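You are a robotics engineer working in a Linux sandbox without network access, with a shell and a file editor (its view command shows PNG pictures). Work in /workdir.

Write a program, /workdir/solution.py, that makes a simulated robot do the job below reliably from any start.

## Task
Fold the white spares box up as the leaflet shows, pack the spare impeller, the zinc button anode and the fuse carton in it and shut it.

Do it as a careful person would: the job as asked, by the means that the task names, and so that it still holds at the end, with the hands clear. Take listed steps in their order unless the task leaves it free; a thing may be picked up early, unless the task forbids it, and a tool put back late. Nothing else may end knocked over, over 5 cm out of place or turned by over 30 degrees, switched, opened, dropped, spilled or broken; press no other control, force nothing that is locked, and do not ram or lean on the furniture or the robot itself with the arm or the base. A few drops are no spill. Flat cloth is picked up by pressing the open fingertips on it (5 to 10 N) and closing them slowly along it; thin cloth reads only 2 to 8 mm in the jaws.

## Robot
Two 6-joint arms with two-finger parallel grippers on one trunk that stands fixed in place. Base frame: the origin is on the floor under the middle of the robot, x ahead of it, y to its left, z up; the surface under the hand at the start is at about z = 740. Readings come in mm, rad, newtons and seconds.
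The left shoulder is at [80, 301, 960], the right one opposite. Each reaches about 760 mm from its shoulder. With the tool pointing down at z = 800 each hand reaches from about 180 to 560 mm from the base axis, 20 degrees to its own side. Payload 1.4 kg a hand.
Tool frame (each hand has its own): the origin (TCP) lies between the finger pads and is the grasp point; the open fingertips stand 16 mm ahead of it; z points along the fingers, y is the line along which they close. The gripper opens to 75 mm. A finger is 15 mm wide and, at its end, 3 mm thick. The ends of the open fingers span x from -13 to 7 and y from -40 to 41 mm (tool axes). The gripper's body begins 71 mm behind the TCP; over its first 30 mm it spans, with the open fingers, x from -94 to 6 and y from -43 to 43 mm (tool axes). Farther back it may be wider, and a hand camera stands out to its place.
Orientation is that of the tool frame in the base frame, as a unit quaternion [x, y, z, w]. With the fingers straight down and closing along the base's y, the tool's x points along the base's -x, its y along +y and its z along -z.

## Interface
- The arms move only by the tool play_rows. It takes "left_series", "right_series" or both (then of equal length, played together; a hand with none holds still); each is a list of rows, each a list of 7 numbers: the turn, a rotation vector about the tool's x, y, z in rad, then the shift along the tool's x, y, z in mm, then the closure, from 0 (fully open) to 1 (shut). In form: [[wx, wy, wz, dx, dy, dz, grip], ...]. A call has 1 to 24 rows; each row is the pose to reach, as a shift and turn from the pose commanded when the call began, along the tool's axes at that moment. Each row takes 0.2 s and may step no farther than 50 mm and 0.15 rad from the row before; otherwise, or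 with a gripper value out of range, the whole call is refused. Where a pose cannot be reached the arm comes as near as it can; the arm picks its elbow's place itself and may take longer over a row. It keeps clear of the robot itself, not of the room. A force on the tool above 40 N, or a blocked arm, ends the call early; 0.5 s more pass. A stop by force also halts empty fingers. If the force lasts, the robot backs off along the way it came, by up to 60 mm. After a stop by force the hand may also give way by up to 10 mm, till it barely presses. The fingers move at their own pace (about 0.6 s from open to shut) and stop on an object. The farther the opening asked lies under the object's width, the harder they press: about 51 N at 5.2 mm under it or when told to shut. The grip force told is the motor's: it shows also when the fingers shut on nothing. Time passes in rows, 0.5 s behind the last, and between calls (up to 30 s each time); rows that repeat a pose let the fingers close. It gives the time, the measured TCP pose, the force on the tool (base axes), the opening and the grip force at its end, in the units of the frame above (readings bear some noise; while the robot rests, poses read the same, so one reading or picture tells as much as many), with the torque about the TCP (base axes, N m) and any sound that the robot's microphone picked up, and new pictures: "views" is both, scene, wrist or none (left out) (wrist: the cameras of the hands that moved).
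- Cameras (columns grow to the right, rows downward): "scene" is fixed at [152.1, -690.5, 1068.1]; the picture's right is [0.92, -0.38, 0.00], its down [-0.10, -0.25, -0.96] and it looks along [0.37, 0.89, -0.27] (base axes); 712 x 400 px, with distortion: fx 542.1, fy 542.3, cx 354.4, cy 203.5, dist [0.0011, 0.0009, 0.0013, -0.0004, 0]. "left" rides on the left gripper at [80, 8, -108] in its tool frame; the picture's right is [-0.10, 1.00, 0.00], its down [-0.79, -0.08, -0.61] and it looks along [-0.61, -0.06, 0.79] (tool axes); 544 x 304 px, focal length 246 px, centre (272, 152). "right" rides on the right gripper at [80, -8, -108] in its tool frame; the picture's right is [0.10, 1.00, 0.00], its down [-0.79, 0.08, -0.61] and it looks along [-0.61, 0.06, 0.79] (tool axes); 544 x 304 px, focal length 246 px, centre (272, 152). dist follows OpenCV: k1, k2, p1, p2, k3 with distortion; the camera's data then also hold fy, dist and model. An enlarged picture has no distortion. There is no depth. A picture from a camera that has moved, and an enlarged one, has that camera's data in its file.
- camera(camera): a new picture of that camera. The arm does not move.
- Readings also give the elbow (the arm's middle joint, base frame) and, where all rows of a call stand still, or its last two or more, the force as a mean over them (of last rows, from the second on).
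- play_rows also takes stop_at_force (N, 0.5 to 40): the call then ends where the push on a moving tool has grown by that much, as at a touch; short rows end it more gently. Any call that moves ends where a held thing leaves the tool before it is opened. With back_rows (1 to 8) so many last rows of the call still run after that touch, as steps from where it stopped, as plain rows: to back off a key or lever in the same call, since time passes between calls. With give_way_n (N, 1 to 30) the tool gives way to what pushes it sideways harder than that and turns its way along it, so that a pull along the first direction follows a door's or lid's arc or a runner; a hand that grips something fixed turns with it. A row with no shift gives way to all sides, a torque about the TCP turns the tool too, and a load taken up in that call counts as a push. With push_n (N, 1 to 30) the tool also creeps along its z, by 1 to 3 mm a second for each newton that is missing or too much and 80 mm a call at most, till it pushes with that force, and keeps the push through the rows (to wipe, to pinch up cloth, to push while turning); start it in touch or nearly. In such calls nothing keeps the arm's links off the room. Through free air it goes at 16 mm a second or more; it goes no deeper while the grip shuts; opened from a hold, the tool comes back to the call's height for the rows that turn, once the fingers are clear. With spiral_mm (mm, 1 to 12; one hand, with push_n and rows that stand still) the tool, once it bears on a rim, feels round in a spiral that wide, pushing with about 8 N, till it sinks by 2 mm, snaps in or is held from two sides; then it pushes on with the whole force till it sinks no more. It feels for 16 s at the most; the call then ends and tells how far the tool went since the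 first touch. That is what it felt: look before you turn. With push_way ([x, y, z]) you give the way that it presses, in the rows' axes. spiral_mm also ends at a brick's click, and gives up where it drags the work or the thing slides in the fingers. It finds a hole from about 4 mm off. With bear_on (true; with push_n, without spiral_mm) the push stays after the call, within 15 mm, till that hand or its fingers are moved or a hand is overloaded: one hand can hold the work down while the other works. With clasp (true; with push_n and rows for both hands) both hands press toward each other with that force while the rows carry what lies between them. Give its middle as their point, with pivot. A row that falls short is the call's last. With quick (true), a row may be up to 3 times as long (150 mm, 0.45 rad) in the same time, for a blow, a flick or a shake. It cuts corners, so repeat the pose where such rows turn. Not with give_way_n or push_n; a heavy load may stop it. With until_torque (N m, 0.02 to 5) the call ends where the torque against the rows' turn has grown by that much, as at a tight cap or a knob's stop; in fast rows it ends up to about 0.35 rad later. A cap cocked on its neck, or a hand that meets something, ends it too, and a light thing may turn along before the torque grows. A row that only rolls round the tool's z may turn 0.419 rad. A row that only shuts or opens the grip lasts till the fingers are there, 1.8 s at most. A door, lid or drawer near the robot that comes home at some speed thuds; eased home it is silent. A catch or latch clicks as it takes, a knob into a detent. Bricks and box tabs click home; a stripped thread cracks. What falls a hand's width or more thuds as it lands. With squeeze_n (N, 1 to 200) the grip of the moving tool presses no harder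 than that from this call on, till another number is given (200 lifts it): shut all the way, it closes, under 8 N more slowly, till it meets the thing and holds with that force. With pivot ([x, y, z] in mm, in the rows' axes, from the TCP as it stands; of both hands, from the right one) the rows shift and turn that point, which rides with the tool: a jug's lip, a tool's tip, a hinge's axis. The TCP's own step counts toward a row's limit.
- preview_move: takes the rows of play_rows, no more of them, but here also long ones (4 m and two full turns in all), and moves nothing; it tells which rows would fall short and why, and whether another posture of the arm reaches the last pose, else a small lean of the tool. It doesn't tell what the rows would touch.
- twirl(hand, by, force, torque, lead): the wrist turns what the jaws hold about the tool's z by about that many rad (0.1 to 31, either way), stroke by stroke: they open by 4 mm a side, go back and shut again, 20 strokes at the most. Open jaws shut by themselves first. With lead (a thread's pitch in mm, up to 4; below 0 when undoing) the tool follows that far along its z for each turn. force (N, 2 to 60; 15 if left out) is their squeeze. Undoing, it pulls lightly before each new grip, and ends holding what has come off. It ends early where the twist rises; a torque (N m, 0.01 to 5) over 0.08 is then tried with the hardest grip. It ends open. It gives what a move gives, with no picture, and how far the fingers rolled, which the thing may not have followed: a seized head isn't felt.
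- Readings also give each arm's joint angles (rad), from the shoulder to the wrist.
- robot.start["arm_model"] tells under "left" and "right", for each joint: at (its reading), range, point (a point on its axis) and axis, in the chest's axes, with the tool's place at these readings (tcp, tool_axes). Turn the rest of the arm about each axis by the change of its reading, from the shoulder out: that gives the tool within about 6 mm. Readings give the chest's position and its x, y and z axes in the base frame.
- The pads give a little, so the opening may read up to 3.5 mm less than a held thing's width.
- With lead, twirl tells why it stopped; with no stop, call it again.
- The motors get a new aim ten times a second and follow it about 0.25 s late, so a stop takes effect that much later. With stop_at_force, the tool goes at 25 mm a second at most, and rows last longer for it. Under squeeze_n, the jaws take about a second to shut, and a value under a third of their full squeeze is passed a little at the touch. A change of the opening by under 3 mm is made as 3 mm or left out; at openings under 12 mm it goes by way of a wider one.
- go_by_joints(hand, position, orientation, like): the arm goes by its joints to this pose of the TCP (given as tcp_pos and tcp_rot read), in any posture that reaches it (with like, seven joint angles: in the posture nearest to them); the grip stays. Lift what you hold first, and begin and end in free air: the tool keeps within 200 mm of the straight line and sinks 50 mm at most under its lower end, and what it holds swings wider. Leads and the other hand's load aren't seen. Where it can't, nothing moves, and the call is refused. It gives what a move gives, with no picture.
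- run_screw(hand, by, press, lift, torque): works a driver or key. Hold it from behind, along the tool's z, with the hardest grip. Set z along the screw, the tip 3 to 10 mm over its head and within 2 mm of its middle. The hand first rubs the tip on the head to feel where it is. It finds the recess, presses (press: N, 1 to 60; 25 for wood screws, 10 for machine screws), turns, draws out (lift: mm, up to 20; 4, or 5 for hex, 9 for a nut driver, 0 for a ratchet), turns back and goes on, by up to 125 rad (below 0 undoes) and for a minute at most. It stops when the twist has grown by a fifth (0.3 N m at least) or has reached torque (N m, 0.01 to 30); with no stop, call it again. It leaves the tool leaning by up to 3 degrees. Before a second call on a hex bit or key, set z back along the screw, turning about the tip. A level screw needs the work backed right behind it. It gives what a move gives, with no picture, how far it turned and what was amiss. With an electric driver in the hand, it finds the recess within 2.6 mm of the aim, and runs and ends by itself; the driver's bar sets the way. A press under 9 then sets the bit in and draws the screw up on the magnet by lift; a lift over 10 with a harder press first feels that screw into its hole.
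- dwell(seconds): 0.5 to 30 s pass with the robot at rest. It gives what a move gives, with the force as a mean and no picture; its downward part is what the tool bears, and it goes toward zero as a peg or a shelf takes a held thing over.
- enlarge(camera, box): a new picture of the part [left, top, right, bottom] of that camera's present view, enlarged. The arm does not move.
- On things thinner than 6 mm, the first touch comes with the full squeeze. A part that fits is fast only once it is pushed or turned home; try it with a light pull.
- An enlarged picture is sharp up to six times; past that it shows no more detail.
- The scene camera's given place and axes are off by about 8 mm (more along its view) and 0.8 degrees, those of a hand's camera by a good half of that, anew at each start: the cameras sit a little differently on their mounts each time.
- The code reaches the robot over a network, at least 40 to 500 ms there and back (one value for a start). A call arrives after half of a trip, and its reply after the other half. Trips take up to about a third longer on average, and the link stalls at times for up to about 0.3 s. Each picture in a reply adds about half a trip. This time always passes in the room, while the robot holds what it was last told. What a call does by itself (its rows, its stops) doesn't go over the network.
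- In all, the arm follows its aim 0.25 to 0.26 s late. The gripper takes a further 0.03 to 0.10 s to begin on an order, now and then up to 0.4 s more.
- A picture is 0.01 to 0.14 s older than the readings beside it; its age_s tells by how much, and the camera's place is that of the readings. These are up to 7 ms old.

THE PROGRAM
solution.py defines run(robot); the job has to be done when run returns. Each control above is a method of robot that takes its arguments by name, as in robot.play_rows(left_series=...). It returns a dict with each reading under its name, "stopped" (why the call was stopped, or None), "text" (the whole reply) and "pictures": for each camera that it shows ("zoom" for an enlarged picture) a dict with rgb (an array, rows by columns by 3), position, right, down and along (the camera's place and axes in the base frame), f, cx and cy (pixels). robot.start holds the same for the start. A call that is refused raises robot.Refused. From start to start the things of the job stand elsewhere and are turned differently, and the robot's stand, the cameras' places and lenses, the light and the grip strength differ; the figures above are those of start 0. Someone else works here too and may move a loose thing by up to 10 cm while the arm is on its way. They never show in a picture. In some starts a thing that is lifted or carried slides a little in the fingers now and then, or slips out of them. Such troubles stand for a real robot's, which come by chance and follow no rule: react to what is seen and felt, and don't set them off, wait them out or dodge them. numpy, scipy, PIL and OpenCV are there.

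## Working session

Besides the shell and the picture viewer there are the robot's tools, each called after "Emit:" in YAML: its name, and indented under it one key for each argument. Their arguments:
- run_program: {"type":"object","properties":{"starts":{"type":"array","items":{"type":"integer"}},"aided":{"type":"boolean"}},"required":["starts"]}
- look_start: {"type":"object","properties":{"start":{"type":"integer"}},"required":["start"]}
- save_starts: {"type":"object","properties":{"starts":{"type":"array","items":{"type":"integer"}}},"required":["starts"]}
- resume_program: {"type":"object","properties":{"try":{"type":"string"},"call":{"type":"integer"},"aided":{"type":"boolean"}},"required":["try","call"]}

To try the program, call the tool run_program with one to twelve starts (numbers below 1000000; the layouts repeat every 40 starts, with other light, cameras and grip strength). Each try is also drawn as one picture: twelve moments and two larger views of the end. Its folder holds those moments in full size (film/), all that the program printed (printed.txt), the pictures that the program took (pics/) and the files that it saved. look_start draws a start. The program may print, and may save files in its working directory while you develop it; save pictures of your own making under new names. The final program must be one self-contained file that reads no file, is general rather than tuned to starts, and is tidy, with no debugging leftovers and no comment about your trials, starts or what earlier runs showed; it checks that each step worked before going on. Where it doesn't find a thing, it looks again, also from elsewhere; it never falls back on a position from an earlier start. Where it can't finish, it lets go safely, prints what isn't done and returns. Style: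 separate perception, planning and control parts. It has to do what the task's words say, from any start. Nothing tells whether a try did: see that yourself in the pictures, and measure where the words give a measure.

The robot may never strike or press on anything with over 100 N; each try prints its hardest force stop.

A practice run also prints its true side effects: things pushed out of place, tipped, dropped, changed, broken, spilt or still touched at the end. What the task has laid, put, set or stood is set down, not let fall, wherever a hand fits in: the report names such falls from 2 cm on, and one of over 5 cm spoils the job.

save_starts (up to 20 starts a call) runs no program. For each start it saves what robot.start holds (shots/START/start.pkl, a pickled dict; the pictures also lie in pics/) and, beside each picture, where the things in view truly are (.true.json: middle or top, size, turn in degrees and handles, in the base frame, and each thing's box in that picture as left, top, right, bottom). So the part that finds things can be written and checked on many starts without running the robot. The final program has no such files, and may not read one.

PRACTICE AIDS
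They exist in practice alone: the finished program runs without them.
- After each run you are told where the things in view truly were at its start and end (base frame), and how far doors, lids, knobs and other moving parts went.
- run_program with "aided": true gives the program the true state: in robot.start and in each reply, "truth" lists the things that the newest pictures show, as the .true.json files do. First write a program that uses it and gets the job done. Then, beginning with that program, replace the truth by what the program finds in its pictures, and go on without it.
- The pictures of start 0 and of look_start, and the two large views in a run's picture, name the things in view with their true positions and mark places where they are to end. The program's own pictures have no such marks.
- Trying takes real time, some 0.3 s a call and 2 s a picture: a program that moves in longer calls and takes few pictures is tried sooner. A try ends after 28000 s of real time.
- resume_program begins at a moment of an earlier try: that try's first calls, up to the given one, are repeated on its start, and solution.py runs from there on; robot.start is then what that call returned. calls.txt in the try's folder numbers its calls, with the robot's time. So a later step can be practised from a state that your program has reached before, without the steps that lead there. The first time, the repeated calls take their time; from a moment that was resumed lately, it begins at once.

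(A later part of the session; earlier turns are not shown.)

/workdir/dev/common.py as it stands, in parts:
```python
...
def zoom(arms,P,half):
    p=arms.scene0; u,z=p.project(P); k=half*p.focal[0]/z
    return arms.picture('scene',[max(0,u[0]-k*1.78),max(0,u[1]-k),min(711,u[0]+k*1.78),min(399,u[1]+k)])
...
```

```bash
cd /workdir && cat src/f_control.py src/g_job.py
```

```text
# =============================================================================
# Control
# =============================================================================

SHUT, OPEN = 1.0, 0.0
NO_PUSH = np.zeros(3)
DRAG = np.radians([0.2, 0.45, 0.35, 0.3, 0.3, 0.3])  # how far friction leaves each joint behind


def closure(width):
    return float(np.clip(1 - width / OPENING, 0, 1))


class Aim:
    """What a hand is to do: its true pose, the force its tip exerts, and its closure."""

    def __init__(self, T, push=NO_PUSH, grip=None):
        self.T, self.push, self.grip = T, np.asarray(push, float), grip


class Arms:
    """Moves the hands to true poses, and keeps track of what the motors were told."""

    def __init__(self, robot):
        self.robot, self.reply = robot, robot.start
        self.model = {h: ArmModel(h, robot.start) for h in HANDS}
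        self.told = {h: self.joints(h) for h in HANDS}
        self.wanted = {h: self.joints(h) for h in HANDS}
        self.push = {h: NO_PUSH for h in HANDS}
        self.grip = {h: closure(self.width(h)) for h in HANDS}
        self.trim = {h: np.zeros(6) for h in HANDS}
        self.lead = {h: np.zeros(6) for h in HANDS}
        self.scene_fix = np.eye(4)
        self.stopped = None

    def joints(self, hand):
        return joints_read(hand, self.reply)

    def width(self, hand):
        return self.reply[hand + "_grip_width"]

    def at(self, hand):
        """The true pose of the tool."""
        return self.model[hand].tool(self.joints(hand))

    def goal(self, hand):
        """The true pose that the tool is to have."""
        return self.model[hand].tool(self.wanted[hand])

    def felt(self, hand):
        """The force that the fingertip exerts, from how far the soft joints have given way."""
        give = self.told[hand] - self.trim[hand] - self.joints(hand)
        spring = tip_jacobian(hand, self.joints(hand)).T / STIFFNESS[:, None]
        return np.linalg.lstsq(spring / DRAG[:, None], give / DRAG, rcond=None)[0]

    def orders(self, hand, rows):
        """Motor angles for rows of (joints, push, closure), allowing for the joints' give and friction."""
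        lead, before, out = self.lead[hand], self.wanted[hand], []
        for q, push, _ in rows:
            lead, before = np.clip(lead + 4 * (q - before), -DRAG, DRAG), q
            give = tip_jacobian(hand, q).T @ push / STIFFNESS if push.any() else 0.0
            out.append((np.clip(q + self.trim[hand] + lead + give, JOINT_LOW + 0.004, JOINT_HIGH - 0.004), lead))
        return out

    def play(self, series, **options):
        """Play {hand: [(joints, push, closure)]}; False if it ended short."""
        length = max(map(len, series.values()))
        series = {h: rows + rows[-1:] * (length - len(rows)) for h, rows in series.items()}
        size = -(-length // -(-length // 24))
        for first in range(0, length, size):
            part = {h: rows[first:first + size] for h, rows in series.items()}
            orders, arguments = {h: self.orders(h, rows) for h, rows in part.items()}, {}
            for hand, rows in part.items():
                back = inverse(forward(hand, self.told[hand]))
                steps = [(back @ forward(hand, q), row[2]) for (q, _), row in zip(orders[hand], rows)]
                arguments[hand + "_series"] = [[*map(float, spin_of(D[:3, :3])), *map(float, D[:3, 3]), float(grip)]
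                                               for D, grip in steps]
            self.reply = self.robot.play_rows(**arguments, **options)
            self.stopped = self.reply["stopped"]
            short = [h for h in part if f"{h} hand out of reach" in self.reply["text"]]
            for hand, rows in part.items():
                self.told[hand], self.lead[hand] = orders[hand][-1]
                self.wanted[hand], self.push[hand], self.grip[hand] = rows[-1]
                if self.stopped or hand in short:
                    self.told[hand] = self.wanted[hand] = self.joints(hand)
                    self.push[hand], self.lead[hand] = NO_PUSH, np.zeros(6)
            if self.stopped or short:
                self.stopped = self.stopped or "out of reach"
                return False
        return True

    def line(self, hand, aims, step):
        """Rows along straight lines through the aims (plain poses mean no push)."""
        here, push, grip, rows = self.goal(hand), self.push[hand], self.grip[hand], []
        for aim in aims:
            aim = aim if isinstance(aim, Aim) else Aim(aim)
            grip = grip if aim.grip is None else aim.grip
            distance, angle = gap(here, aim.T)
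            change = np.linalg.norm(aim.push - push)
            count = int(max(1, np.ceil(distance / step + change / 3), np.ceil(angle / min(6.0, 2 + step / 2) + change / 3)))
            for s in np.arange(1, count + 1) / count:
                rows.append((self.model[hand].joints_for(blend(here, aim.T, s))[0], push + s * (aim.push - push), grip))
            here, push = aim.T, aim.push
        return rows

    def move(self, ways, step=30.0, **options):
        return self.play({h: self.line(h, w, step) for h, w in ways.items()}, **options)

    def swing(self, routes, grips=None):
        """Go through lists of joint angles, straight in the joints."""
        series = {}
        for hand, route in routes.items():
            grip = (grips or {}).get(hand, self.grip[hand])
            here, series[hand] = self.wanted[hand], []
            for q in route:
                count = 1
                while True:
                    way = [here + (q - here) * k / count for k in range(count + 1)]
                    poses = [forward(hand, k) for k in way]
                    if all(d < 38 and a < 6.5 for d, a in map(gap, poses, poses[1:])):
                        break
                    count += 1 + count // 5
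                series[hand] += [(k, NO_PUSH, grip) for k in way[1:]]
                here = q
        return self.play(series)

    def settle(self, *hands, within=1.0, tries=3):
        """Trim the orders until the tools in free air truly are where they should be."""
        for _ in range(tries):
            off = [h for h in hands if gap(self.at(h), self.goal(h))[0] > within]
            if not off:
                return
            for hand in off:
                self.trim[hand] = np.clip(self.trim[hand] + 0.9 * (self.wanted[hand] - self.joints(hand)), -0.03, 0.03)
            self.play({h: [(self.wanted[h], self.push[h], self.grip[h])] * 2 for h in off})

    def picture(self, camera, box=None):
        """A new picture, with the camera's true pose."""
        if box is None:
            picture = Picture(self.robot.camera(camera=camera)["pictures"][camera])
        else:
            picture = Picture(self.robot.enlarge(camera=camera, box=[int(b) for b in box])["pictures"]["zoom"])
        if camera == "scene":
            picture.pose = self.scene_fix @ picture.pose
        else:
            picture.joints = self.joints(camera)
            picture.pose = self.at(camera) @ self.model[camera].camera_mount()
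        return picture

# =============================================================================
# The job
# =============================================================================

KEEP = 0.6  # the part of its deepest fold that a crease keeps once it has been held
HOLD_TIME = 14.0


def pinch_pose(panel, point, prefer, camera, depth=6.0):
    """The tool pose that has this point of a panel between the pads, pointing as nearly as it can along prefer."""
    normal = panel[:3, 2]
    z = unit(prefer - normal * (prefer @ normal))
    x = np.cross(normal, z)
    return placed(axes(z, x * np.sign(x @ camera)), (0, 0, depth), carry(panel, [*point, CARD / 2]))


def placed(rot, tool_point, at):
    return pose(rot, at - rot @ np.asarray(tool_point, float))


def backed(T, by):
    return shifted(T, -by * T[:3, 2])


def ends(sign):
    return "+" if sign > 0 else "-"


class Job:
    def __init__(self, arms, place, angles=None):
        self.arms, self.angles = arms, dict(angles or {})
        self.touching = ()
        self.set_place(place)

    def set_place(self, place):
        """u points away from the robot across the box, v from the lid to the front wall."""
        self.place, self.far = place, int(np.sign(place[0, 0]))
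        self.u, self.v = self.far * place[:3, 0], -place[:3, 1]
        self.front_hand, self.lid_hand = HANDS if self.v[1] > 0 else HANDS[::-1]

    def spot(self, u, v, z):
        return self.place[:3, 3] + u * self.u + v * self.v + z * Z

    def tilt(self, camera, lean_u=0.0, lean_v=0.0):
        """A tool pointing down with its camera to that side, its top then leant along u and v."""
        return turn(np.cross(Z, self.v), lean_v) @ turn(np.cross(Z, self.u), lean_u) @ axes(-Z, camera)

    def panel(self, name, **changes):
        return panel_poses(self.place, {**self.angles, **changes})[name]

    def reach(self, hand, T, grip, height=95.0):
        """Rise, go over and come down to a pose in free air."""
        arms, here = self.arms, self.arms.goal(hand)
        level = TABLE + height + 16
        if here[2, 3] < level:
            arms.move({hand: [shifted(here, (level - here[2, 3]) * Z)]}, 20)
        over = shifted(T, max(0.0, level - T[2, 3]) * Z)
        arms.swing({hand: [arms.model[hand].joints_for(over)[0]]}, {hand: grip})
        arms.move({hand: [T]}, 20)

    def park(self, hand):
        here = self.arms.goal(hand)
        self.arms.move({hand: [shifted(here, max(0.0, TABLE + 120 - here[2, 3]) * Z)]}, 20)
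        self.arms.swing({hand: [PARK[hand]]})

    def hold_floor(self, hand, v=40.0, force=18.0):
        own = 1 if hand == self.front_hand else -1
        T = placed(self.tilt(own * self.v, 0, 35 * own), (6, 0, 16), self.spot(0, own * v, CARD))
        self.reach(hand, shifted(T, 8 * Z), SHUT)
        self.touching = ("floor",)
        self.arms.move({hand: [T, Aim(T, -force * Z)]}, 5)

    def let_go_floor(self, hand):
        T = self.arms.goal(hand)
        self.arms.move({hand: [T, shifted(T, 10 * Z)]}, 8)

    def raise_side(self, sign, top=145.0):
        arms, hand = self.arms, self.front_hand
        side, ear = "side" + ends(sign), "front ear" + ends(sign)
        self.touching = (side, ear)
        out, v, width = sign * self.place[:3, 0], self.v, 40.0
        inward = -20 if sign == self.far else 20
        camera = -self.u
        first = self.tilt(camera, inward, 8)
        pad = (6 * np.sign(-first[2, 0]), width / 2 * np.sign(first[:, 1] @ v), 16)

        def at_edge(r, angle, lean):
            hinge = carry(self.place, (sign * 124, -EAR_HINGE, 0))
            return placed(self.tilt(camera, inward, lean), pad, hinge + r * (cosd(angle) * v + sind(angle) * Z))

        start = at_edge(EAR + 9, 0, 8)
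        self.reach(hand, shifted(start, 10 * Z), closure(width))
        arms.move({hand: [shifted(start, 3 * Z), Aim(start, -2 * Z), Aim(at_edge(EAR, 0, 8), -2 * Z - v),
                          Aim(at_edge(EAR - 2, 0, 8), -2 * Z - 4 * v)]}, 5)
        arms.move({hand: [Aim(at_edge(EAR - 3, k, 8 - k / 2), -4 * (cosd(k) * v + sind(k) * Z)
                              + min(0.05 * k, 1) * (cosd(k) * Z - sind(k) * v)) for k in range(4, 33, 4)]}, 4)
        arms.move({hand: [at_edge(EAR, 32, -8), at_edge(EAR + 14, 28, 0), at_edge(EAR + 14, 10, 25)]}, 8)
        arms.move({hand: [shifted(at_edge(r, 0, 30), 1.5 * Z) for r in (EAR + 12, EAR - 5)]
                   + [at_edge(r, k, 30) for r, k in ((52, 5), (50, 15), (47, 28), (43, 45), (40, 60))]}, 5)

        def held(angle, bend, torque=0.0):
            lean = np.interp(angle, [0, 90], [20, 12])
            prefer = unit(-Z + np.tan(np.radians(lean)) * out - np.interp(angle, [90, 140], [0.3, 0.6]) * v)
            T = pinch_pose(self.panel(ear, **{side: angle, ear: bend}), (sign * 128, -119), prefer,
                           unit(camera + np.interp(bend, [0, 60], [1, 0]) * sign * self.far * v))
            arm = carry(T, (0, 0, 6)) - carry(self.place, (sign * HALF_X, 0, CARD / 2))
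            arm -= v * (arm @ v)
            return Aim(T, torque * np.cross(sign * v, arm) / (arm @ arm))

        T = held(0, 60).T
        arms.move({hand: [Aim(T, grip=closure(12)), Aim(T, grip=SHUT), T, T]}, 8, squeeze_n=20)
        self.note("pinched", hand)
        arms.move({hand: [held(k, 60, min(260, 13 * k)) for k in range(10, 81, 10)]}, 8)
        arms.move({hand: [held(85, k, 180) for k in (45, 30, 15, 0, -5)]}, 8)
        self.note("straight", hand)
        arms.move({hand: [held(k, np.interp(k, [120, 145], [-3, -12]), 200) for k in np.linspace(95, top, 6)]}, 8)
        arms.robot.dwell(seconds=HOLD_TIME)
        self.note("over", hand)
        rest = KEEP * top
        arms.move({hand: [held(k, -2) for k in np.linspace(top - 10, rest, 5)]}, 10)
        T = held(rest, 0).T
        arms.move({hand: [Aim(T, grip=closure(22)), T, backed(T, 45)]}, 12)
        self.angles.update({side: rest, ear: 0})

    def fold_ear(self, end, sign, top=140.0):
        arms, hand = self.arms, self.front_hand if end == "front" else self.lid_hand
        side, ear = "side" + ends(sign), f"{end} ear{ends(sign)}"
        self.touching = (ear,)
        along = -1 if end == "front" else 1
        point = (sign * 136, along * (EAR_HINGE + 42))

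        def held(angle):
            P = self.panel(ear, **{ear: angle})
            x = P[:3, 1] * along * (1 if sign == self.far else -1)
            return placed(axes(-sign * P[:3, 0], x), (0, 0, 6), carry(P, [*point, CARD / 2]))

        begin = self.angles.get(ear, 0)
        T = held(begin)
        self.reach(hand, backed(T, 35), closure(24))
        arms.move({hand: [T, Aim(T, grip=SHUT), T, T]}, 12, squeeze_n=25)
        self.note("pinched", hand)
        arms.move({hand: [held(k) for k in np.linspace(begin, top, 15)[1:]]}, 10)
        arms.robot.dwell(seconds=HOLD_TIME)
        self.note("over", hand)
        rest = KEEP * top
        T = held(rest)
        arms.move({hand: [held(k) for k in np.linspace(top, rest, 6)[1:]] + [Aim(T, grip=closure(20)), T, backed(T, 40)]}, 10)
        self.angles[ear] = rest
```

```bash
cd /workdir && cat dev/common.py dev/e6.py dev/mock.py b.sh
```

```text
import pickle, os, time
np.set_printoptions(precision=1, suppress=True, linewidth=200)
def truth(arms):
    return {t['name'].replace('white spares box','').strip():t for t in arms.reply.get('truth',[])}
def tr(arms,refresh=False):
    if refresh:
        r=arms.robot.camera(camera='scene'); arms.reply=dict(arms.reply,truth=r.get('truth',[]))
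    T=truth(arms); b=T.get('',{})
    return f"box{b.get('centre')} {b.get('yaw')} t{b.get('tilt')} "+' '.join(f"{''.join(w[0] for w in k.split()) if k!='lid' else k}={t['now']:.0f}" for k,t in sorted(T.items()) if abs(t.get('now',0))>0.9)
def st(arms,h,B=None):
    T=arms.at(h); G=arms.goal(h); p=carry(T,TIP); e=p-carry(G,TIP); F=arms.felt(h)
    if B is not None: p=carry(inverse(B),p); e=e@B[:3,:3]; F=F@B[:3,:3]
    return f"{h[0]} tip{p} e{e} a{gap(T,G)[1]:.1f} F{F} w{arms.width(h):.1f}"+(f" STOP {arms.stopped[:80]}" if arms.stopped else '')+''.join(' '+l for l in arms.reply['text'].split('\n') if 'sound' in l or 'heard' in l or 'click' in l)
def zoom(arms,P,half):
    p=arms.scene0; u,z=p.project(P); k=half*p.focal[0]/z
    return arms.picture('scene',[max(0,u[0]-k*1.78),max(0,u[1]-k),min(711,u[0]+k*1.78),min(399,u[1]+k)])
def tip_pose(tip,R): return pose(R,np.asarray(tip,float)-R@TIP)
def dump(arms,name,**extra):
    d={k:v for k,v in arms.__dict__.items() if k not in('robot','reply','model','scene0')}
    d['model']={h:m.__dict__ for h,m in arms.model.items()}; d['scene0']=arms.scene0.__dict__; d['extra']=extra
    d['calls']=arms.robot.calls; pickle.dump(d,open(name+'.pkl','wb')); print('DUMP',name,arms.robot.calls)
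def restore(robot,path):
    d=pickle.load(open(path,'rb')); a=Arms.__new__(Arms); ex=d.pop('extra'); a.__dict__.update(d); a.robot=Counted(robot,d.get('calls',47)); a.reply=robot.start
    if 'aim' in d:
        a.told={h:solve_arm(h,a.aim[h])[0] for h in HANDS}; a.wanted=dict(a.told); a.push={h:NO_PUSH for h in HANDS}; a.trim={h:np.zeros(6) for h in HANDS}; a.lead=dict(a.trim); del a.aim
    a.model={}
    for h,m in d['model'].items(): a.model[h]=ArmModel.__new__(ArmModel); a.model[h].__dict__.update(m)
    a.scene0=Picture.__new__(Picture); a.scene0.__dict__.update(d['scene0'])
    return a,ex
PARK={h:np.array([SIDE[h]*0.9,0.0,1.6,1.4,0,0]) for h in HANDS}
def orient(cam_az,lean_az=0,lean=0):
    """tool x towards azimuth cam_az, then hand leaning (top) towards lean_az"""
    d=np.array([cosd(lean_az),sind(lean_az),0]); return turn(np.cross(Z,d),lean)@axes(-Z,[cosd(cam_az),sind(cam_az),0])
def goto(a,ts,grips=None,up=70):
    r={}
    for h,T in ts.items():
        G=a.goal(h); q,room=a.model[h].joints_for(shifted(T,up*Z))
        if room<0 or a.model[h].joints_for(T)[1]<0: print('ROOM',h,room,a.model[h].joints_for(T))
        r[h]=[q]
    a.swing(r,grips)

class Counted:
    def __init__(s,robot,calls=0): s.inner=robot; s.calls=calls; s.start=robot.start; s.Refused=robot.Refused; s.truth=robot.start.get('truth',[])
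    def __getattr__(s,n):
        f=getattr(s.inner,n)
        def g(**k):
            s.calls+=1; r=f(**k); s.truth=r.get('truth',s.truth); return r
        return g
LOG=[]
_play=Arms.play
def _logged(self,series,**o):
    r=_play(self,series,**o); LOG.append(dict(reply={k:v for k,v in self.reply.items() if k not in('pictures','truth')},told=dict(self.told),wanted=dict(self.wanted),lead=dict(self.lead),trim=dict(self.trim),push=dict(self.push),call=self.robot.calls))
    if self.stopped: print('!!',self.robot.calls,self.stopped[:100],[l[:200] for l in self.reply['text'].split('\n') if 'out of reach' in l])
    return r
Arms.play=_logged
def savelog(): pickle.dump(LOG,open('log.pkl','wb'))
CENTRES={'':('floor',(0,0)),'right back ear':('back ear+',(123,102.6)),'left back ear':('back ear-',(-123,102.6)),'right lid wing':('wing+',(112.3,204.6)),'left lid wing':('wing-',(-112.3,204.6)),'back wall':('back',(0,103.2)),'right side':('side+',(123.1,0)),'left side':('side-',(-123.1,0)),'lid':('lid',(0,201.3)),'inner wall':('inner',(0,-162.5)),'wall top':('top',(0,-133.1)),'front wall':('front',(0,-103.2)),'lid flap':('flap',(0,294.7)),'right front ear':('front ear+',(123,-102.5)),'left front ear':('front ear-',(-123,-102.5))}
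class Truth:
    """true box state, mapped into the calibrated world"""
    def __init__(s,a,B=None,W=None,ang=None):
        s.a=a; s.B=B; s.ang=dict(ang or {}); s.W=np.eye(4) if W is None else W
        s.get()
        if W is None: s.W=B@inverse(s.B); s.B=B
    def get(s,cams=('scene',)):
        for c in cams:
            s.a.robot.camera(camera=c)
            T={t['name'].replace('white spares box','').strip():t for t in s.a.robot.truth}
            s.fresh=set()
            for k,t in T.items():
                if 'now' in t: s.ang[CENTRES[k][0]]=t['now']; s.fresh.add(CENTRES[k][0])
            P=panel_poses(np.eye(4),s.ang); A=[];C=[]
            for k,t in T.items():
                if k in CENTRES:
                    n,c=CENTRES[k]; par=PANELS[n][0]
                    if n=='floor' or par=='floor' or par in s.fresh or abs(s.ang.get(par,0))<1: A.append(complex(*carry(P[n],[*c,1.5])[:2])); C.append(complex(*t['centre'][:2]))
            if len(A)>2:
                A=np.array(A);C=np.array(C); z=((C-C.mean())*(A-A.mean()).conj()).sum(); z/=abs(z); o=C.mean()-z*A.mean()
                s.B=s.W@on_table(o.real,o.imag,np.degrees(np.angle(z)))
            s.T=T
        return s
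    def __str__(s):
        return f"[{s.B[0,3]:.0f} {s.B[1,3]:.0f} {yaw_of(s.B):.1f} t{s.T.get('',{}).get('tilt')}] "+' '.join(f"{k.replace(' ear','E')}={v:.0f}{'' if k in s.fresh else '?'}" for k,v in sorted(s.ang.items()) if abs(v)>.9)
def hold_point(T,pt): return lambda p: pose(T,np.asarray(p,float)-T@np.asarray(pt,float))
def check(a,h,T,width,B,ang,skip=(),other=None,leaf=495):
    """clearances of a pose"""
    f,p=[carry(T,k) for k in hand_points(width)]; P=panel_poses(B,ang); c,r=arm_balls(h,T); al=np.vstack([f,p])
    o={'room':100*a.model[h].joints_for(T)[1],'beam':min(box_distance(al,*BEAM).min(),(box_distance(c,*BEAM)-r).min()),'table':p[:,2].min()-740,'ftab':f[:,2].min()-740+10,
       'leaf':min((leaf+.3*(al[:,2]-740)-al[:,0]).min()+10,(leaf+.3*(c[:,2]-740)-c[:,0]-r).min())}
    for n in PANELS:
        o[n]=min(panel_distance(n,P[n],p).min(),99 if n in skip else panel_distance(n,P[n],f).min()+3)
    if other is not None:
        g='left' if h=='right' else 'right'; o['hands']=hands_apart({h:T,g:other},{h:width,g:0})-15
    return o
def worst(os,lim=8):
    w={}
    for i,o in enumerate(os):
        for k,v in o.items():
            if v<lim and v<w.get(k,(1e9,))[0]: w[k]=(round(float(v)),i)
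    return w
def pinch_pose(P,pt,prefer,cam,depth=6):
    n=P[:3,2]; z=unit(prefer-n*(prefer@n)); x=np.cross(n,z); x*=np.sign(x@cam)
    return hold_point(axes(z,x),[0,0,depth])(carry(P,[*pt,1.5]))
def leaning(az,lean): return -np.array([sind(lean)*cosd(az),sind(lean)*sind(az),cosd(lean)])
def dense_finger():
    P=[]
    for z in np.arange(16,-58,-1.5):
        far=np.interp(-z,[-16,0,21,32,41,47],[-6,-19,-40,-56,-75,-95]); th=np.interp(-z,[-16,10,50],[3,6,22.5])
        P+=[(x,y,z) for x in np.linspace(far,6.5,int((6.5-far)/8)+2) for y in(-th,th)]
    return np.array(P)
DF=dense_finger()
def touch_pose(name,P,pt,face,R,off=0):
    """shut fingers touching the face (+1 inner, -1 outer) with the tip over pt"""
    m=face*P[:3,2]; T=tip_pose(carry(P,[*pt,1.5]),R); p=carry(inverse(P)@T,DF); k=inside(PANELS[name][3],p,0.5)
    d=1.5-(face*(p[k,2]-1.5)).min(); return shifted(T,(d+off)*m),m
MOCK=os.getcwd().startswith('/tmp/mock')
JOB=[None]; WARN={}
def _look(self,cams=('scene',)):
    if MOCK: return
    t=self.t; t.ang=dict(self.angles); t.get(cams); self.angles=dict(t.ang); self.set_place(t.B)
def _note(self,m,h=None):
    if MOCK: return
    keep=dict(self.angles); t=self.t; t.get((h,) if h else ('scene',))
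    e=''
    if h:
        a=self.arms; M=np.column_stack([self.u,self.v,Z]); p=carry(a.at(h),TIP)
        e=f"{h[0]} {(p-self.place[:3,3])@M} e{(p-carry(a.goal(h),TIP))@M} F{a.felt(h)@M} w{a.width(h):.1f}"
    print(' ',m,e,f"[{t.B[0,3]:.0f} {t.B[1,3]:.0f} {yaw_of(t.B):.1f} t{t.T.get('',{}).get('tilt')}]",' '.join(f"{k.replace(' ear','E').replace('front','f').replace('back','b')}={v:.0f}" for k,v in sorted(t.ang.items()) if k in t.fresh and abs(v-keep.get(k,0))>1.5))
Job.look=_look; Job.note=_note
_play2=Arms.play
def _checked(self,series,**o):
    j=JOB[0]
    if j is not None and MOCK:
        for h,rows in series.items():
            g='left' if h=='right' else 'right'
            for i,(q,push,grip) in enumerate(rows):
                if i%2 and i<len(rows)-1: continue
                oth=self.model[g].tool(series[g][min(i,len(series[g])-1)][0]) if g in series else self.goal(g)
                c=check(self,h,self.model[h].tool(q),75*(1-grip),j.place,j.angles,(),oth,LEAF[0])
                c['room']=min(c['room'],100*(q-JOINT_LOW).min(),100*(JOINT_HIGH-q).min())
                for k,v in c.items():
                    if k not in j.touching and v<6 and v<WARN.get(k,(1e9,))[0]: WARN[k]=(round(float(v)),h[0],self.robot.calls+1)
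    r=_play2(self,series,**o)
    for l in self.reply['text'].split('\n'):
        if re.search('sound|heard|click|thud',l): print('  SOUND',l[:150])
    return r
import re
LEAF=[540]
Arms.play=_checked
def step(j,name,f,*a,save=False,**k):
    WARN.clear(); c0=j.arms.robot.calls; f(*a,**k); j.look(('scene',))
    print(name,a,f"calls {c0}-{j.arms.robot.calls}",dict(WARN) if MOCK else j.t)
    if save: dump(j.arms,save,B=j.place,W=j.t.W,ang=j.angles)
def resume(robot,path):
    a,ex=restore(robot,path); j=Job(a,ex['B'],ex.get('ang')); j.t=Truth(a,ex['B'],ex.get('W'),ex.get('ang')); JOB[0]=j; return j
def run(robot):
    j=resume(robot,'/workdir/runs/007_start35/cal.pkl'); F,L=j.front_hand,j.lid_hand
    step(j,'hold',j.hold_floor,L)
    step(j,'side',j.raise_side,j.far)
    step(j,'side',j.raise_side,-j.far,save='sides')
    step(j,'ear',j.fold_ear,'front',j.far)
    step(j,'ear',j.fold_ear,'front',-j.far,save='fears')
    j.let_go_floor(L); j.park(L)
    step(j,'hold',j.hold_floor,F)
    step(j,'ear',j.fold_ear,'back',j.far)
    step(j,'ear',j.fold_ear,'back',-j.far,save='ears')
"""kinematic dry run: python3 dev/mock.py START"""
import sys,pickle,os,json,numpy as np
os.makedirs('/tmp/mock',exist_ok=True); os.chdir('/tmp/mock')
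G={'__name__':'sol'}; exec(compile(open('/workdir/solution.py').read(),'solution.py','exec'),G)
s=int(sys.argv[1]); start=pickle.load(open(f'/workdir/shots/{s}/start.pkl','rb'))
start['truth']=json.load(open(f'/workdir/shots/{s}/pics/000_scene.true.json'))['things']
class Refused(Exception): pass
class M:
    Refused=Refused
    def __init__(m): m.start=start; m.r=dict(start); m.aim={h:G['forward'](h,G['joints_read'](h,start)) for h in G['HANDS']}
    def put(m,h,T):
        q,room=G['solve_arm'](h,T); sg=G['SIDE'][h]; m.aim[h]=T
        m.r[h+'_joint angles']=[-sg*q[0],q[1],0,q[2],q[3],np.pi/2+sg*q[4],-sg*q[5]]; return room,q
    def play_rows(m,**k):
        m.r=dict(m.r,stopped=None,text='')
        for h in G['HANDS']:
            rows=k.get(h+'_series')
            if rows:
                A=m.aim[h]; prev=A; assert len(rows)<=24; worst=(9,)
                for r in rows:
                    T=A@G['pose'](G['spin'](r[:3]),r[3:6]); d,a=G['gap'](prev,T); prev=T
                    if d>50 or a>8.59: print('MOCK step too long',h,d,a)
                    room,q=m.put(h,T); worst=min(worst,(room,list(q.round(2))))
                if worst[0]<0: print('MOCK limit',h,worst)
                m.r[h+'_grip_width']=75*(1-rows[-1][6])
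        return m.r
    def camera(m,camera): return m.r
    def enlarge(m,camera,box): return dict(m.r,pictures={'zoom':start['pictures'][camera]})
    def dwell(m,seconds): return m.r
robot=M()
if 'restore' in G:
    old=G['restore']
    def restore(r,path):
        a,ex=old(r,path)
        for h in G['HANDS']: robot.put(h,G['forward'](h,a.told[h]))
        a.reply=robot.r; return a,ex
    G['restore']=restore
G['run'](robot)
#!/bin/bash
cd /workdir; cat src/[a-z]_*.py dev/common.py "$@" > solution.py; python3 -m py_compile solution.py
```

```bash
cd /workdir && cat src/d_see.py dev/e1.py dev/lib.py dev/top.py; cat shots/35/pics/000_scene.true.json | head -c 5000
```

```text
# =============================================================================
# Perception
# =============================================================================

SEEN_TIPS = np.array([[6.0, -39.2, 15.0], [6.0, 39.2, 15.0]])


class Picture:
    """A picture and the pose of its camera (x right, y down, z along the view)."""

    def __init__(self, data):
        self.rgb = np.ascontiguousarray(data["rgb"][..., :3])
        rot = Rotation.from_matrix(np.column_stack([data["right"], data["down"], data["along"]]))
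        self.pose = pose(rot.as_matrix(), data["position"])
        self.focal = np.array([data["f"], data.get("fy", data["f"])], float)
        self.centre = np.array([data["cx"], data["cy"]], float)
        self.dist = np.array(data.get("dist", np.zeros(5)), float)
        self.size = np.array(self.rgb.shape[1::-1])
        self.joints = None

    def project(self, points, camera=None):
        """Pixels and depths of points."""
        camera = self.pose if camera is None else camera
        d = (np.asarray(points, float) - camera[:3, 3]) @ camera[:3, :3]
        u = d[..., :2] / np.maximum(d[..., 2:], 1.0)
        if self.dist.any():
            k1, k2, p1, p2 = self.dist[:4]
            x, y = u[..., 0], u[..., 1]
            r = np.minimum(x * x + y * y, 2.0)
            k = 1 + k1 * r + k2 * r * r
            u = np.stack([x * k + 2 * p1 * x * y + p2 * (r + 2 * x * x),
                          y * k + p1 * (r + 2 * y * y) + 2 * p2 * x * y], -1)
        return u * self.focal + self.centre, d[..., 2]

    def shows(self, points, border=3):
        u, depth = self.project(points)
        return (depth > 20) & (u > border).all(-1) & (u < self.size - 1 - border).all(-1)

    def on_level(self, pixels, z):
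        """The points at height z that these pixels show."""
        u = (np.asarray(pixels, float) - self.centre) / self.focal
        rays = np.concatenate([u, np.ones_like(u[..., :1])], -1) @ self.pose[:3, :3].T
        return self.pose[:3, 3] + rays * (z - self.pose[2, 3]) / rays[..., 2:]


def sample(image, pixels):
    pixels = np.asarray(pixels, np.float32)
    flat = pixels.reshape(-1, pixels.shape[-2], 2)
    out = cv2.remap(image, flat[..., 0], flat[..., 1], cv2.INTER_LINEAR, borderMode=cv2.BORDER_REPLICATE)
    return out.reshape(pixels.shape[:-1] + image.shape[2:])


def brownness(rgb):
    g = cv2.GaussianBlur(rgb, (0, 0), 1).astype(np.float32)
    return (g[..., 0] - g[..., 2]) / (g.sum(-1) + 30)


def whiteness(rgb):
    g = rgb.astype(np.float32)
    return 1.5 * g[..., 2] - 0.5 * g[..., 0]


def image_normals(picture, points, tangents, outward, camera=None):
    u = picture.project(points, camera)[0]
    t = picture.project(points + tangents, camera)[0] - u
    n = np.column_stack([t[:, 1], -t[:, 0]]) / (np.linalg.norm(t, axis=1)[:, None] + 1e-9)
    return u, n * np.sign(((picture.project(points + outward, camera)[0] - u) * n).sum(1))[:, None]


def peak(profiles, steps):
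    """Place and height of each profile's highest point."""
    k = profiles[:, 1:-1].argmax(1) + 1
    a, b, c = (profiles[np.arange(len(k)), k + i] for i in (-1, 0, 1))
    return steps[k] + (steps[1] - steps[0]) * np.clip(0.5 * (a - c) / np.minimum(a - 2 * b + c, -1e-3), -1, 1), b


def locate_camera(picture, place, reach=25):
    """Fit the camera's pose to the rim of the flat blank: (pose, information, points that fit) or None."""
    points, normals = carry(place, BLANK_RIM[0]), BLANK_RIM[1] @ place[:3, :3].T
    white, brown = whiteness(picture.rgb), brownness(picture.rgb)
    prior = np.diag(0.3 / np.array([25.0] * 3 + [0.1] * 3) ** 2)
    camera = picture.pose
    for radius in [r for r in (40, 25, 14, 8, 4, 3, 2) if r <= reach]:
        u, n = image_normals(picture, points, np.cross(normals, Z), normals, camera)
        steps = np.arange(-radius - 2, radius + 2.01, 0.5)
        levels = sample(white, u[:, None] + steps[:, None] * n[:, None])
        offset, drop = peak(levels[:, :-4] - levels[:, 4:], steps[2:-2])
        edge = u + offset[:, None] * n
        good = ((drop > 25) & (sample(brown, edge + 5 * n) > 0.06) & (picture.project(points, camera)[1] > 30)
                & (edge > 3).all(1) & (edge < picture.size - 4).all(1))
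        if good.sum() < 30:
            return None
        for _ in range(4):
            def misfit(x):
                return ((picture.project(points[good], camera @ nudge(x))[0] - edge[good]) * n[good]).sum(1)
            r = misfit(np.zeros(6))
            J = np.column_stack([(misfit(1e-4 * e) - r) / 1e-4 for e in np.eye(6)])
            weight = 1 / (1 + (r / max(0.4, radius / 6)) ** 2)
            D = inverse(picture.pose) @ camera
            H = J.T @ (J * weight[:, None]) + prior
            camera = camera @ nudge(-np.linalg.solve(H, J.T @ (weight * r) + prior @ np.r_[D[:3, 3], spin_of(D[:3, :3])]))
    fitting = int((np.abs(r) < 1).sum())
    return (camera, H, fitting) if fitting >= max(60, 0.8 * len(r)) else None


def blank_guesses(picture, count=4):
    """Likely places of the flat blank, best first, from the picture's colours on the table."""
    cell, low = 6.0, np.array([-150.0, -900.0])
    grid = np.stack(np.meshgrid(np.arange(220), np.arange(300), indexing="ij"), -1) * cell + low
    points = np.concatenate([grid, np.full(grid.shape[:2] + (1,), TABLE + CARD)], -1)
    u = picture.project(points)[0]
    brown, level = sample(brownness(picture.rgb), u), sample(picture.rgb.min(-1), u)
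    seen = picture.shows(points)
    bench = seen & (brown > 0.08)
    white = seen & (brown < 0.05) & (level > (1.25 * np.median(level[bench]) if bench.any() else 90))
    offsets = np.stack(np.meshgrid(*[np.arange(-58, 59)] * 2, indexing="ij"), -1) * cell
    body = on_blank(offsets).astype(np.float32)
    ring = on_blank(offsets, 22).astype(np.float32) - body
    on_body = white - 3.0 * bench.astype(np.float32)
    on_ring = 2.5 * bench - 2.5 * white.astype(np.float32)
    found = []
    for yaw in range(0, 360, 5):
        M = cv2.getRotationMatrix2D((58, 58), yaw, 1)
        score = sum(cv2.filter2D(image.astype(np.float32), -1, cv2.warpAffine(kernel, M, (117, 117)),
                                 borderType=cv2.BORDER_CONSTANT) for image, kernel in ((on_body, body), (on_ring, ring)))
        i = np.unravel_index(score.argmax(), score.shape)
        found.append((float(score[i]), *grid[i], yaw))
    guesses = []
    for _, x, y, yaw in sorted(found, reverse=True):
        if all(abs(wrap(yaw - yaw_of(g))) > 12 for g in guesses):
            guesses.append(on_table(x, y, yaw))
    return guesses[:count]


def find_blank(picture, guesses=None):
    """The blank's place and the camera's corrected pose, or None."""
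    best = None
    for guess in blank_guesses(picture) if guesses is None else guesses:
        fit = locate_camera(picture, guess, 14)
        if fit and (best is None or fit[2] > best[1][2]):
            best = guess, fit
    if best is None:
        return None
    guess, (camera, _, _) = best

    def moved(x):
        return shifted(about(guess[:3, 3], spin([0, 0, x[2]])), [x[0], x[1], 0])

    def misfit(x):
        D = inverse(picture.pose) @ moved(x) @ camera
        return np.r_[D[:3, 3] / 8.0, spin_of(D[:3, :3]) / 0.009]

    M = moved(least_squares(misfit, np.zeros(3)).x)
    return (M @ guess, M @ camera) if gap(M @ camera, picture.pose)[1] < 10 else None


def find_fingertips(pictures, mount):
    """The pixels of the two open fingertips, which stay dark while the background changes."""
    brightest = np.max([p.rgb.max(-1) for p in pictures], 0).astype(np.float32)
    tips = []
    for u in pictures[0].project(SEEN_TIPS, mount)[0]:
        corner = u.astype(int) - (26, 24)
        patch = cv2.resize(brightest[corner[1]:corner[1] + 52, corner[0]:corner[0] + 52], None, fx=4, fy=4,
                           interpolation=cv2.INTER_CUBIC)
        dark = patch < 0.5 * (np.percentile(patch, 3) + np.percentile(patch, 80))
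        labels = cv2.connectedComponents(dark.astype(np.uint8))[1]
        if not labels[-1].any():
            return None
        rows, columns = np.nonzero(labels == np.bincount(labels[-1])[1:].argmax() + 1)
        if rows.min() == 0:
            return None
        end = rows < rows.min() + 10
        tips.append(corner + (np.array([columns[end].mean(), rows[end].mean()]) + 0.5) / 4 - 0.5)
    return pictures[0], np.array(tips)


PARK={h:np.array([SIDE[h]*0.9,0.0,1.6,1.4,0,0]) for h in HANDS}
def cal_views(h,B,n,rng):
    out=[]
    while len(out)<n:
        p=carry(B,[rng.uniform(-70,70),rng.uniform(-150,250),rng.uniform(60,140)])
        az=np.degrees(np.arctan2(p[1]-300*SIDE[h],p[0]-60))
        R=turn(Z,az)@turn(Y,rng.uniform(-50,20))@turn(X,rng.uniform(-35,35))@turn(Z,rng.uniform(-100,100))@DOWN
        T=pose(R,p); cp=carry(T,[80,0,-108]); al=R@[-.61,0,.79]
        if al[2]>-.6 or cp[2]<880 or cp[0]<200: continue
        hit=carry(inverse(B),cp+al*(740-cp[2])/al[2])
        if abs(hit[0])>90 or not -110<hit[1]<240: continue
        pts=carry(T,[[-95,60,-47],[-95,-60,-47],[-44,0,-170],[0,0,16]])
        if pts[:,2].min()<790 or pts[:,0].max()>B[0,3]+150 or pts[:,0].min()<220: continue
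        q,room=solve_arm(h,T)
        if room>.12: out.append(q)
    return out
def run(robot):
    a=Arms(robot); a.swing({h:[PARK[h]] for h in HANDS})
    p=a.picture('scene'); B,cam=find_blank(p); a.scene_fix=cam@inverse(p.pose); p.pose=cam; a.scene0=p
    print(B[:3,3],yaw_of(B),tr(a,True))
    rng=np.random.default_rng(0)
    for h in HANDS:
        S=[];pics=[]
        for q in cal_views(h,B,10,rng):
            here=a.aimed_joints(h)
            up=[solve_arm(h,shifted(forward(h,k),30*Z))[0] for k in(here,q)]
            if not a.swing({h:[up[0],up[1],q,q]}): print(a.reply['text'])
            p=a.picture(h); pics.append(p); f=locate_camera(p,B,40 if len(S)<2 else 14)
            if f:
                print(h,f[2],np.array(gap(f[0],p.pose)))
                S.append((p.joints,f[0],f[1])); a.model[h].calibrate(S)
        tips=find_fingertips(pics,a.model[h].mount); print(a.model[h].calibrate(S,tips),a.model[h].x/ArmModel.SPREAD)
        a.swing({h:[solve_arm(h,shifted(a.aim[h],40*Z))[0],PARK[h]]})
    dump(a,'cal',B=B)
    for h in HANDS:
      for pt in([0,-40,3],[-60,40,3]):
        R=turn(Z,-30*SIDE[h])@turn(Y,-20)@DOWN
        T=tip_pose(carry(B,pt),R)
        a.swing({h:[a.model[h].joints_for(shifted(T,80*Z))[0]]},{h:SHUT}); a.move({h:[shifted(T,10*Z)]}); print(st(a,h,B)); a.settle(h); print(st(a,h,B))
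        for dz in(4,0,-3,-6,-10,-14):
            a.move({h:[shifted(T,dz*Z)]*3}); print(dz,st(a,h,B))
        a.move({h:[shifted(T,80*Z)]})
      a.swing({h:[PARK[h]]})
    print(os.getcwd(),os.path.exists('/workdir/NOTES.md'))
import sys,pickle,json,glob,os,numpy as np,cv2
_G={'__name__':'sol'}; exec(compile(''.join(open(f).read() for f in sorted(glob.glob('/workdir/src/[a-z]_*.py'))),'src','exec'),_G); globals().update({k:v for k,v in _G.items() if not k.startswith('__')})
np.set_printoptions(precision=2,suppress=True,linewidth=200)
def start(s): return pickle.load(open(f'/workdir/shots/{s}/start.pkl','rb'))
def things(s):
    T={}
    for f in glob.glob(f'/workdir/shots/{s}/pics/*.true.json'):
        for t in json.load(open(f))['things']: T[t['name'].replace('white spares box','').strip()]=t
    return T
def loadpic(f):
    c=json.load(open(f.replace('.png','.json'))); c['rgb']=cv2.imread(f)[:,:,::-1]; return Picture(c)
from lib import *
out=[]
for s in map(int,sys.argv[1:]):
    p=Picture(start(s)['pictures']['scene']); B,cam=find_blank(p); p.pose=cam
    k=3.0; xs,ys=np.meshgrid(np.arange(900,0,-k),np.arange(750,-750,-k),indexing='ij')
    P=np.stack([xs,ys,0*xs+740],-1); im=sample(p.rgb,p.project(P)[0]).copy(); im[~p.shows(P)]=0
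    px=lambda x,y:(int((750-y)/k),int((900-x)/k))
    for x in(163,350,500): cv2.line(im,px(x,435),px(x,-435),(255,0,0),1)
    for n,t in things(s).items():
        if n in('spare impeller','zinc button anode','fuse carton'): cv2.circle(im,px(*t['centre'][:2]),9,(0,255,0),1)
    cv2.putText(im,str(s),(5,20),0,.7,(255,255,0),2); out.append(im)
while len(out)%3: out.append(0*out[0])
cv2.imwrite('/tmp/m.png',np.vstack([np.hstack(out[i:i+3]) for i in range(0,len(out),3)])[:,:,::-1])
{"time_s": 0.0, "things": [{"name": "white spares box", "centre": [354.0, 55.0, 741.0], "size": [193.0, 153.0, 3.0], "yaw": -178.0, "tilt": 0, "foot_top_z": [740.0, 743.0], "box": [315, 194, 373, 247]}, {"name": "spare impeller", "centre": [314.0, 360.0, 751.0], "size": [51.0, 51.0, 22.0], "yaw": 137.0, "tilt": 0, "foot_top_z": [740.0, 762.0], "box": [254, 163, 271, 179]}, {"name": "white spares box inside", "top": [354.0, 53.0, 743.0], "size": [166.0, 116.0], "yaw": -178.0}, {"name": "zinc button anode", "centre": [408.0, 293.0, 750.0], "size": [48.0, 48.0, 20.0], "yaw": 128.0, "tilt": 0, "foot_top_z": [740.0, 760.0]}, {"name": "fuse carton", "centre": [422.0, -425.0, 750.0], "size": [75.0, 45.0, 20.0], "yaw": 141.0, "tilt": 0, "foot_top_z": [740.0, 760.0], "box": [456, 306, 494, 329]}, {"name": "white spares box right back ear", "centre": [234.0, -52.0, 741.0], "handles": [[239.0, -74.0, 741.0]], "moves": "turns", "axis": [-1.0, -0.03, 0.0], "pivot": [232.0, -23.0, 741.0], "now": 0.0, "shut_open": [90.0, 0.0], "box": [320, 256, 326, 266]}, {"name": "white spares box right lid wing", "centre": [248.0, -153.0, 741.0], "handles": [[232.0, -167.0, 741.0]], "moves": "turns", "axis": [-0.03, 1.0, 0.0], "pivot": [269.0, -150.0, 741.0], "now": 0.0, "shut_open": [90.0, 0.0], "box": [325, 261, 362, 297]},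 {"name": "white spares box back wall", "centre": [357.0, -48.0, 741.0], "moves": "turns", "axis": [-1.0, -0.03, 0.0], "pivot": [356.0, -22.0, 741.0], "now": -0.0, "shut_open": [90.0, 0.0], "box": [319, 220, 387, 261]}, {"name": "white spares box lid", "centre": [361.0, -146.0, 741.0], "moves": "turns", "axis": [-1.0, -0.03, 0.0], "pivot": [358.0, -75.0, 741.0], "now": 0.0, "shut_open": [90.0, 0.0], "box": [328, 231, 423, 295]}, {"name": "white spares box right side", "centre": [231.0, 51.0, 741.0], "moves": "turns", "axis": [-0.03, 1.0, 0.0], "pivot": [257.0, 51.0, 741.0], "now": -0.0, "shut_open": [90.0, 0.0], "box": [274, 220, 283, 234]}, {"name": "white spares box inner wall", "centre": [348.0, 217.0, 741.0], "handles": [[347.0, 235.0, 741.0]], "moves": "turns", "axis": [1.0, 0.03, 0.0], "pivot": [349.0, 191.0, 741.0], "now": -0.0, "shut_open": [90.0, 0.0], "box": [264, 178, 328, 208]}, {"name": "white spares box wall top", "centre": [349.0, 188.0, 741.0], "moves": "turns", "axis": [1.0, 0.03, 0.0], "pivot": [349.0, 184.0, 741.0], "now": -0.0, "shut_open": [90.0, 0.0], "box": [272, 184, 329, 209]}, {"name": "white spares box front wall", "centre": [350.0, 158.0, 741.0], "moves": "turns", "axis": [1.0, 0.03, 0.0], "pivot": [351.0, 131.0, 741.0], "now": -0.0, "shut_open": [90.0, 0.0], "box": [272, 185, 340, 219]}, {"name": "white spares box right front ear", "centre": [227.0, 153.0, 741.0], "handles": [[231.0, 176.0, 741.0]], "moves": "turns", "axis": [1.0, 0.03, 0.0], "pivot": [227.0, 124.0, 741.0], "now": -0.0, "shut_open": [90.0, 0.0], "box": [263, 209, 282, 224]}, {"name": "white spares box lid flap", "centre": [364.0, -240.0, 741.0], "handles": [[364.0, -255.0, 741.0]], "moves": "turns", "axis": [-1.0, -0.03, 0.0], "pivot": [363.0, -218.0, 741.0], "now": 0.0, "shut_open":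 [90.0, 0.0], "box": [365, 261, 431, 303]}, {"name": "white spares box left back ear", "centre": [480.0, -43.0, 741.0], "handles": [[470.0, -66.0, 741.0]], "moves": "turns", "axis": [-1.0, -0.03, 0.0], "pivot": [480.0, -14.0, 741.0], "now": 0.0, "shut_open": [90.0, 0.0], "box": [374, 213, 399, 231]}]}
```

View /workdir/start0/pics/000_scene.png

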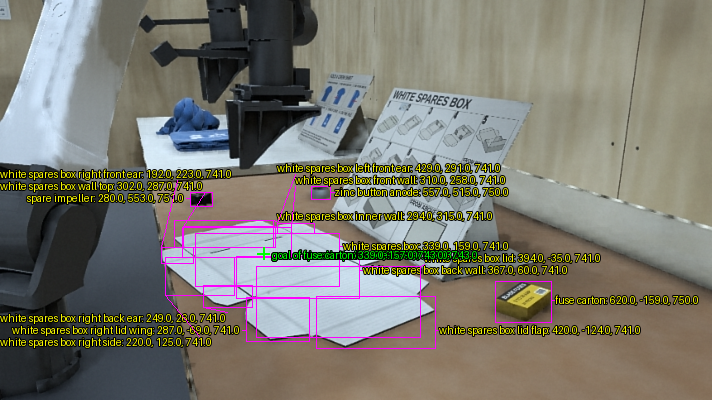

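```bash
cd /workdir && ls runs/019_start35 runs/019_start35/film runs/003_start0/pics pics | head -80
```

```text
pics:
a.png
blank_raw.png
m1.png

runs/003_start0/pics:
000_left.json
000_left.png
000_right.json
000_right.png
000_scene.json
000_scene.png
001_zoom.json
001_zoom.png
002_zoom.json
002_zoom.png
003_zoom.json
003_zoom.png
004_zoom.json
004_zoom.png
005_zoom.json
005_zoom.png
006_zoom.json
006_zoom.png

runs/019_start35:
calls.txt
film
film.png
pics
printed.txt
solution.py

runs/019_start35/film:
00_149s.png
01_150s.png
02_199s.png
03_215s.png
04_256s.png
05_322s.png
06_393s.png
07_455s.png
08_496s.png
09_532s.png
10_593s.png
11_594s.png
```

```bash
cd /workdir && ls runs/004_start14/pics runs/005_start0/pics | head -60; python3 -c "
import cv2,glob
for f in sorted(glob.glob('runs/003_start0/pics/*zoom.png')): print(f,cv2.imread(f).shape)"; cat mont.py; cat runs/019_start35/printed.txt | tail -30
```

```text
runs/004_start14/pics:
000_left.json
000_left.png
000_right.json
000_right.png
000_scene.json
000_scene.png
001_left.json
001_left.png
001_right.json
001_right.png
001_scene.json
001_scene.png
002_zoom.json
002_zoom.png
003_zoom.json
003_zoom.png
004_zoom.json
004_zoom.png
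005_zoom.json
005_zoom.png
006_zoom.json
006_zoom.png
007_zoom.json
007_zoom.png
008_zoom.json
008_zoom.png
009_zoom.json
009_zoom.png
010_zoom.json
010_zoom.png

runs/005_start0/pics:
000_left.json
000_left.png
000_right.json
000_right.png
000_scene.json
000_scene.png
003_zoom.json
003_zoom.png
004_zoom.json
004_zoom.png
007_zoom.json
007_zoom.png
008_zoom.json
008_zoom.png
010_zoom.json
010_zoom.png
011_zoom.json
011_zoom.png
015_zoom.json
015_zoom.png
016_zoom.json
016_zoom.png
017_right.json
017_right.png
019_zoom.json
019_zoom.png
020_right.json
runs/003_start0/pics/001_zoom.png (398, 712, 3)
runs/003_start0/pics/002_zoom.png (398, 712, 3)
runs/003_start0/pics/003_zoom.png (398, 712, 3)
runs/003_start0/pics/004_zoom.png (398, 712, 3)
runs/003_start0/pics/005_zoom.png (398, 712, 3)
runs/003_start0/pics/006_zoom.png (398, 712, 3)
import sys
from PIL import Image, ImageDraw
def mont(files,out,cols,w=None,labels=None):
    ims=[Image.open(f).convert('RGB') if isinstance(f,str) else Image.fromarray(f) for f in files]
    if w: ims=[i.resize((w,int(i.height*w/i.width)),Image.LANCZOS) for i in ims]
    W=max(i.width for i in ims);H=max(i.height for i in ims)
    rows=(len(ims)+cols-1)//cols
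    M=Image.new('RGB',(W*cols,H*rows))
    for k,i in enumerate(ims):
        M.paste(i,((k%cols)*W,(k//cols)*H))
        lab=labels[k] if labels else (files[k][-28:] if isinstance(files[k],str) else str(k))
        d=ImageDraw.Draw(M); d.rectangle([(k%cols)*W,(k//cols)*H,(k%cols)*W+6*len(str(lab))+4,(k//cols)*H+12],fill=(0,0,0)); d.text(((k%cols)*W+2,(k//cols)*H),str(lab),fill=(255,255,0))
    M.save(out)
if __name__=='__main__':
    mont(sys.argv[4:],sys.argv[1],int(sys.argv[2]),int(sys.argv[3]) or None)
  flat 156s [ 0.5 -0.1 -0.4] [354 41 -178.7 t0] frontE-=-4 side-=43
  rel 189s [ 0.2 -0.1 -0.7] [355 41 -178.8 t0] frontE-=6 side-=42
  110 199s [-4.6  0.3 -1.3] [355 41 -178.8 t0] front=-2 frontE-=6 side-=114
  held 211s [-3.1 -0.2 -0.9] [354 41 -178.7 t0] side-=132
  rel 215s [-0.1  0.3  1.2] [354 41 -178.6 t0] frontE-=6 side-=76
  110 220s [-2.5 -0.  -2. ] [355 41 -178.6 t0] side-=134 top=1
  held 252s [-2.5  0.1 -1.8] [354 41 -178.5 t0] backE-=-1 side-=135
  rel 256s [-0.   0.1  1.3] [354 41 -178.5 t0] backE-=-1 frontE-=6 side-=80
  110 260s [-2.8  0.1 -1.9] [354 41 -178.5 t0] backE-=-1 side-=135 top=1
  held 323s [-2.5 -0.1 -2.2] [355 41 -178.3 t0] backE-=-1 side-=135
  rel 327s [-0.4  0.4  2.2] [355 41 -178.3 t0] backE-=-1 frontE-=6 side-=80
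  110 331s [-2.5 -0.2 -1.9] [355 41 -178.3 t0] backE-=-1 side-=135 top=1
  held 456s [-2.4 -0.2 -1.6] [354 42 -177.9 t0] backE-=-1 frontE-=-1 side-=135
  rel 460s [-0.5  0.4  2.2] [354 42 -177.9 t0] backE-=-1 frontE-=6 side-=80
  130 465s [-2.3 -0.6 -5.2] [355 42 -177.9 t0] backE-=-5 frontE-=-5 side-=137
  held 528s [-2.4 -0.6 -4.8] [354 42 -177.7 t0] backE-=-7 frontE-=-9 side-=138
  rel 531s [-0.2  0.3  1.6] [354 42 -177.7 t0] frontE-=1 side-=82
  60 later 531s [-0.2  0.3  1.6] [355 42 -177.6 t0] frontE-=1 side-=82
```

```bash
cd /workdir && python3 mont.py /tmp/m.png 2 712 runs/003_start0/pics/00{1,2,3,4,5,6}_zoom.png
```

```text
(no output)
```

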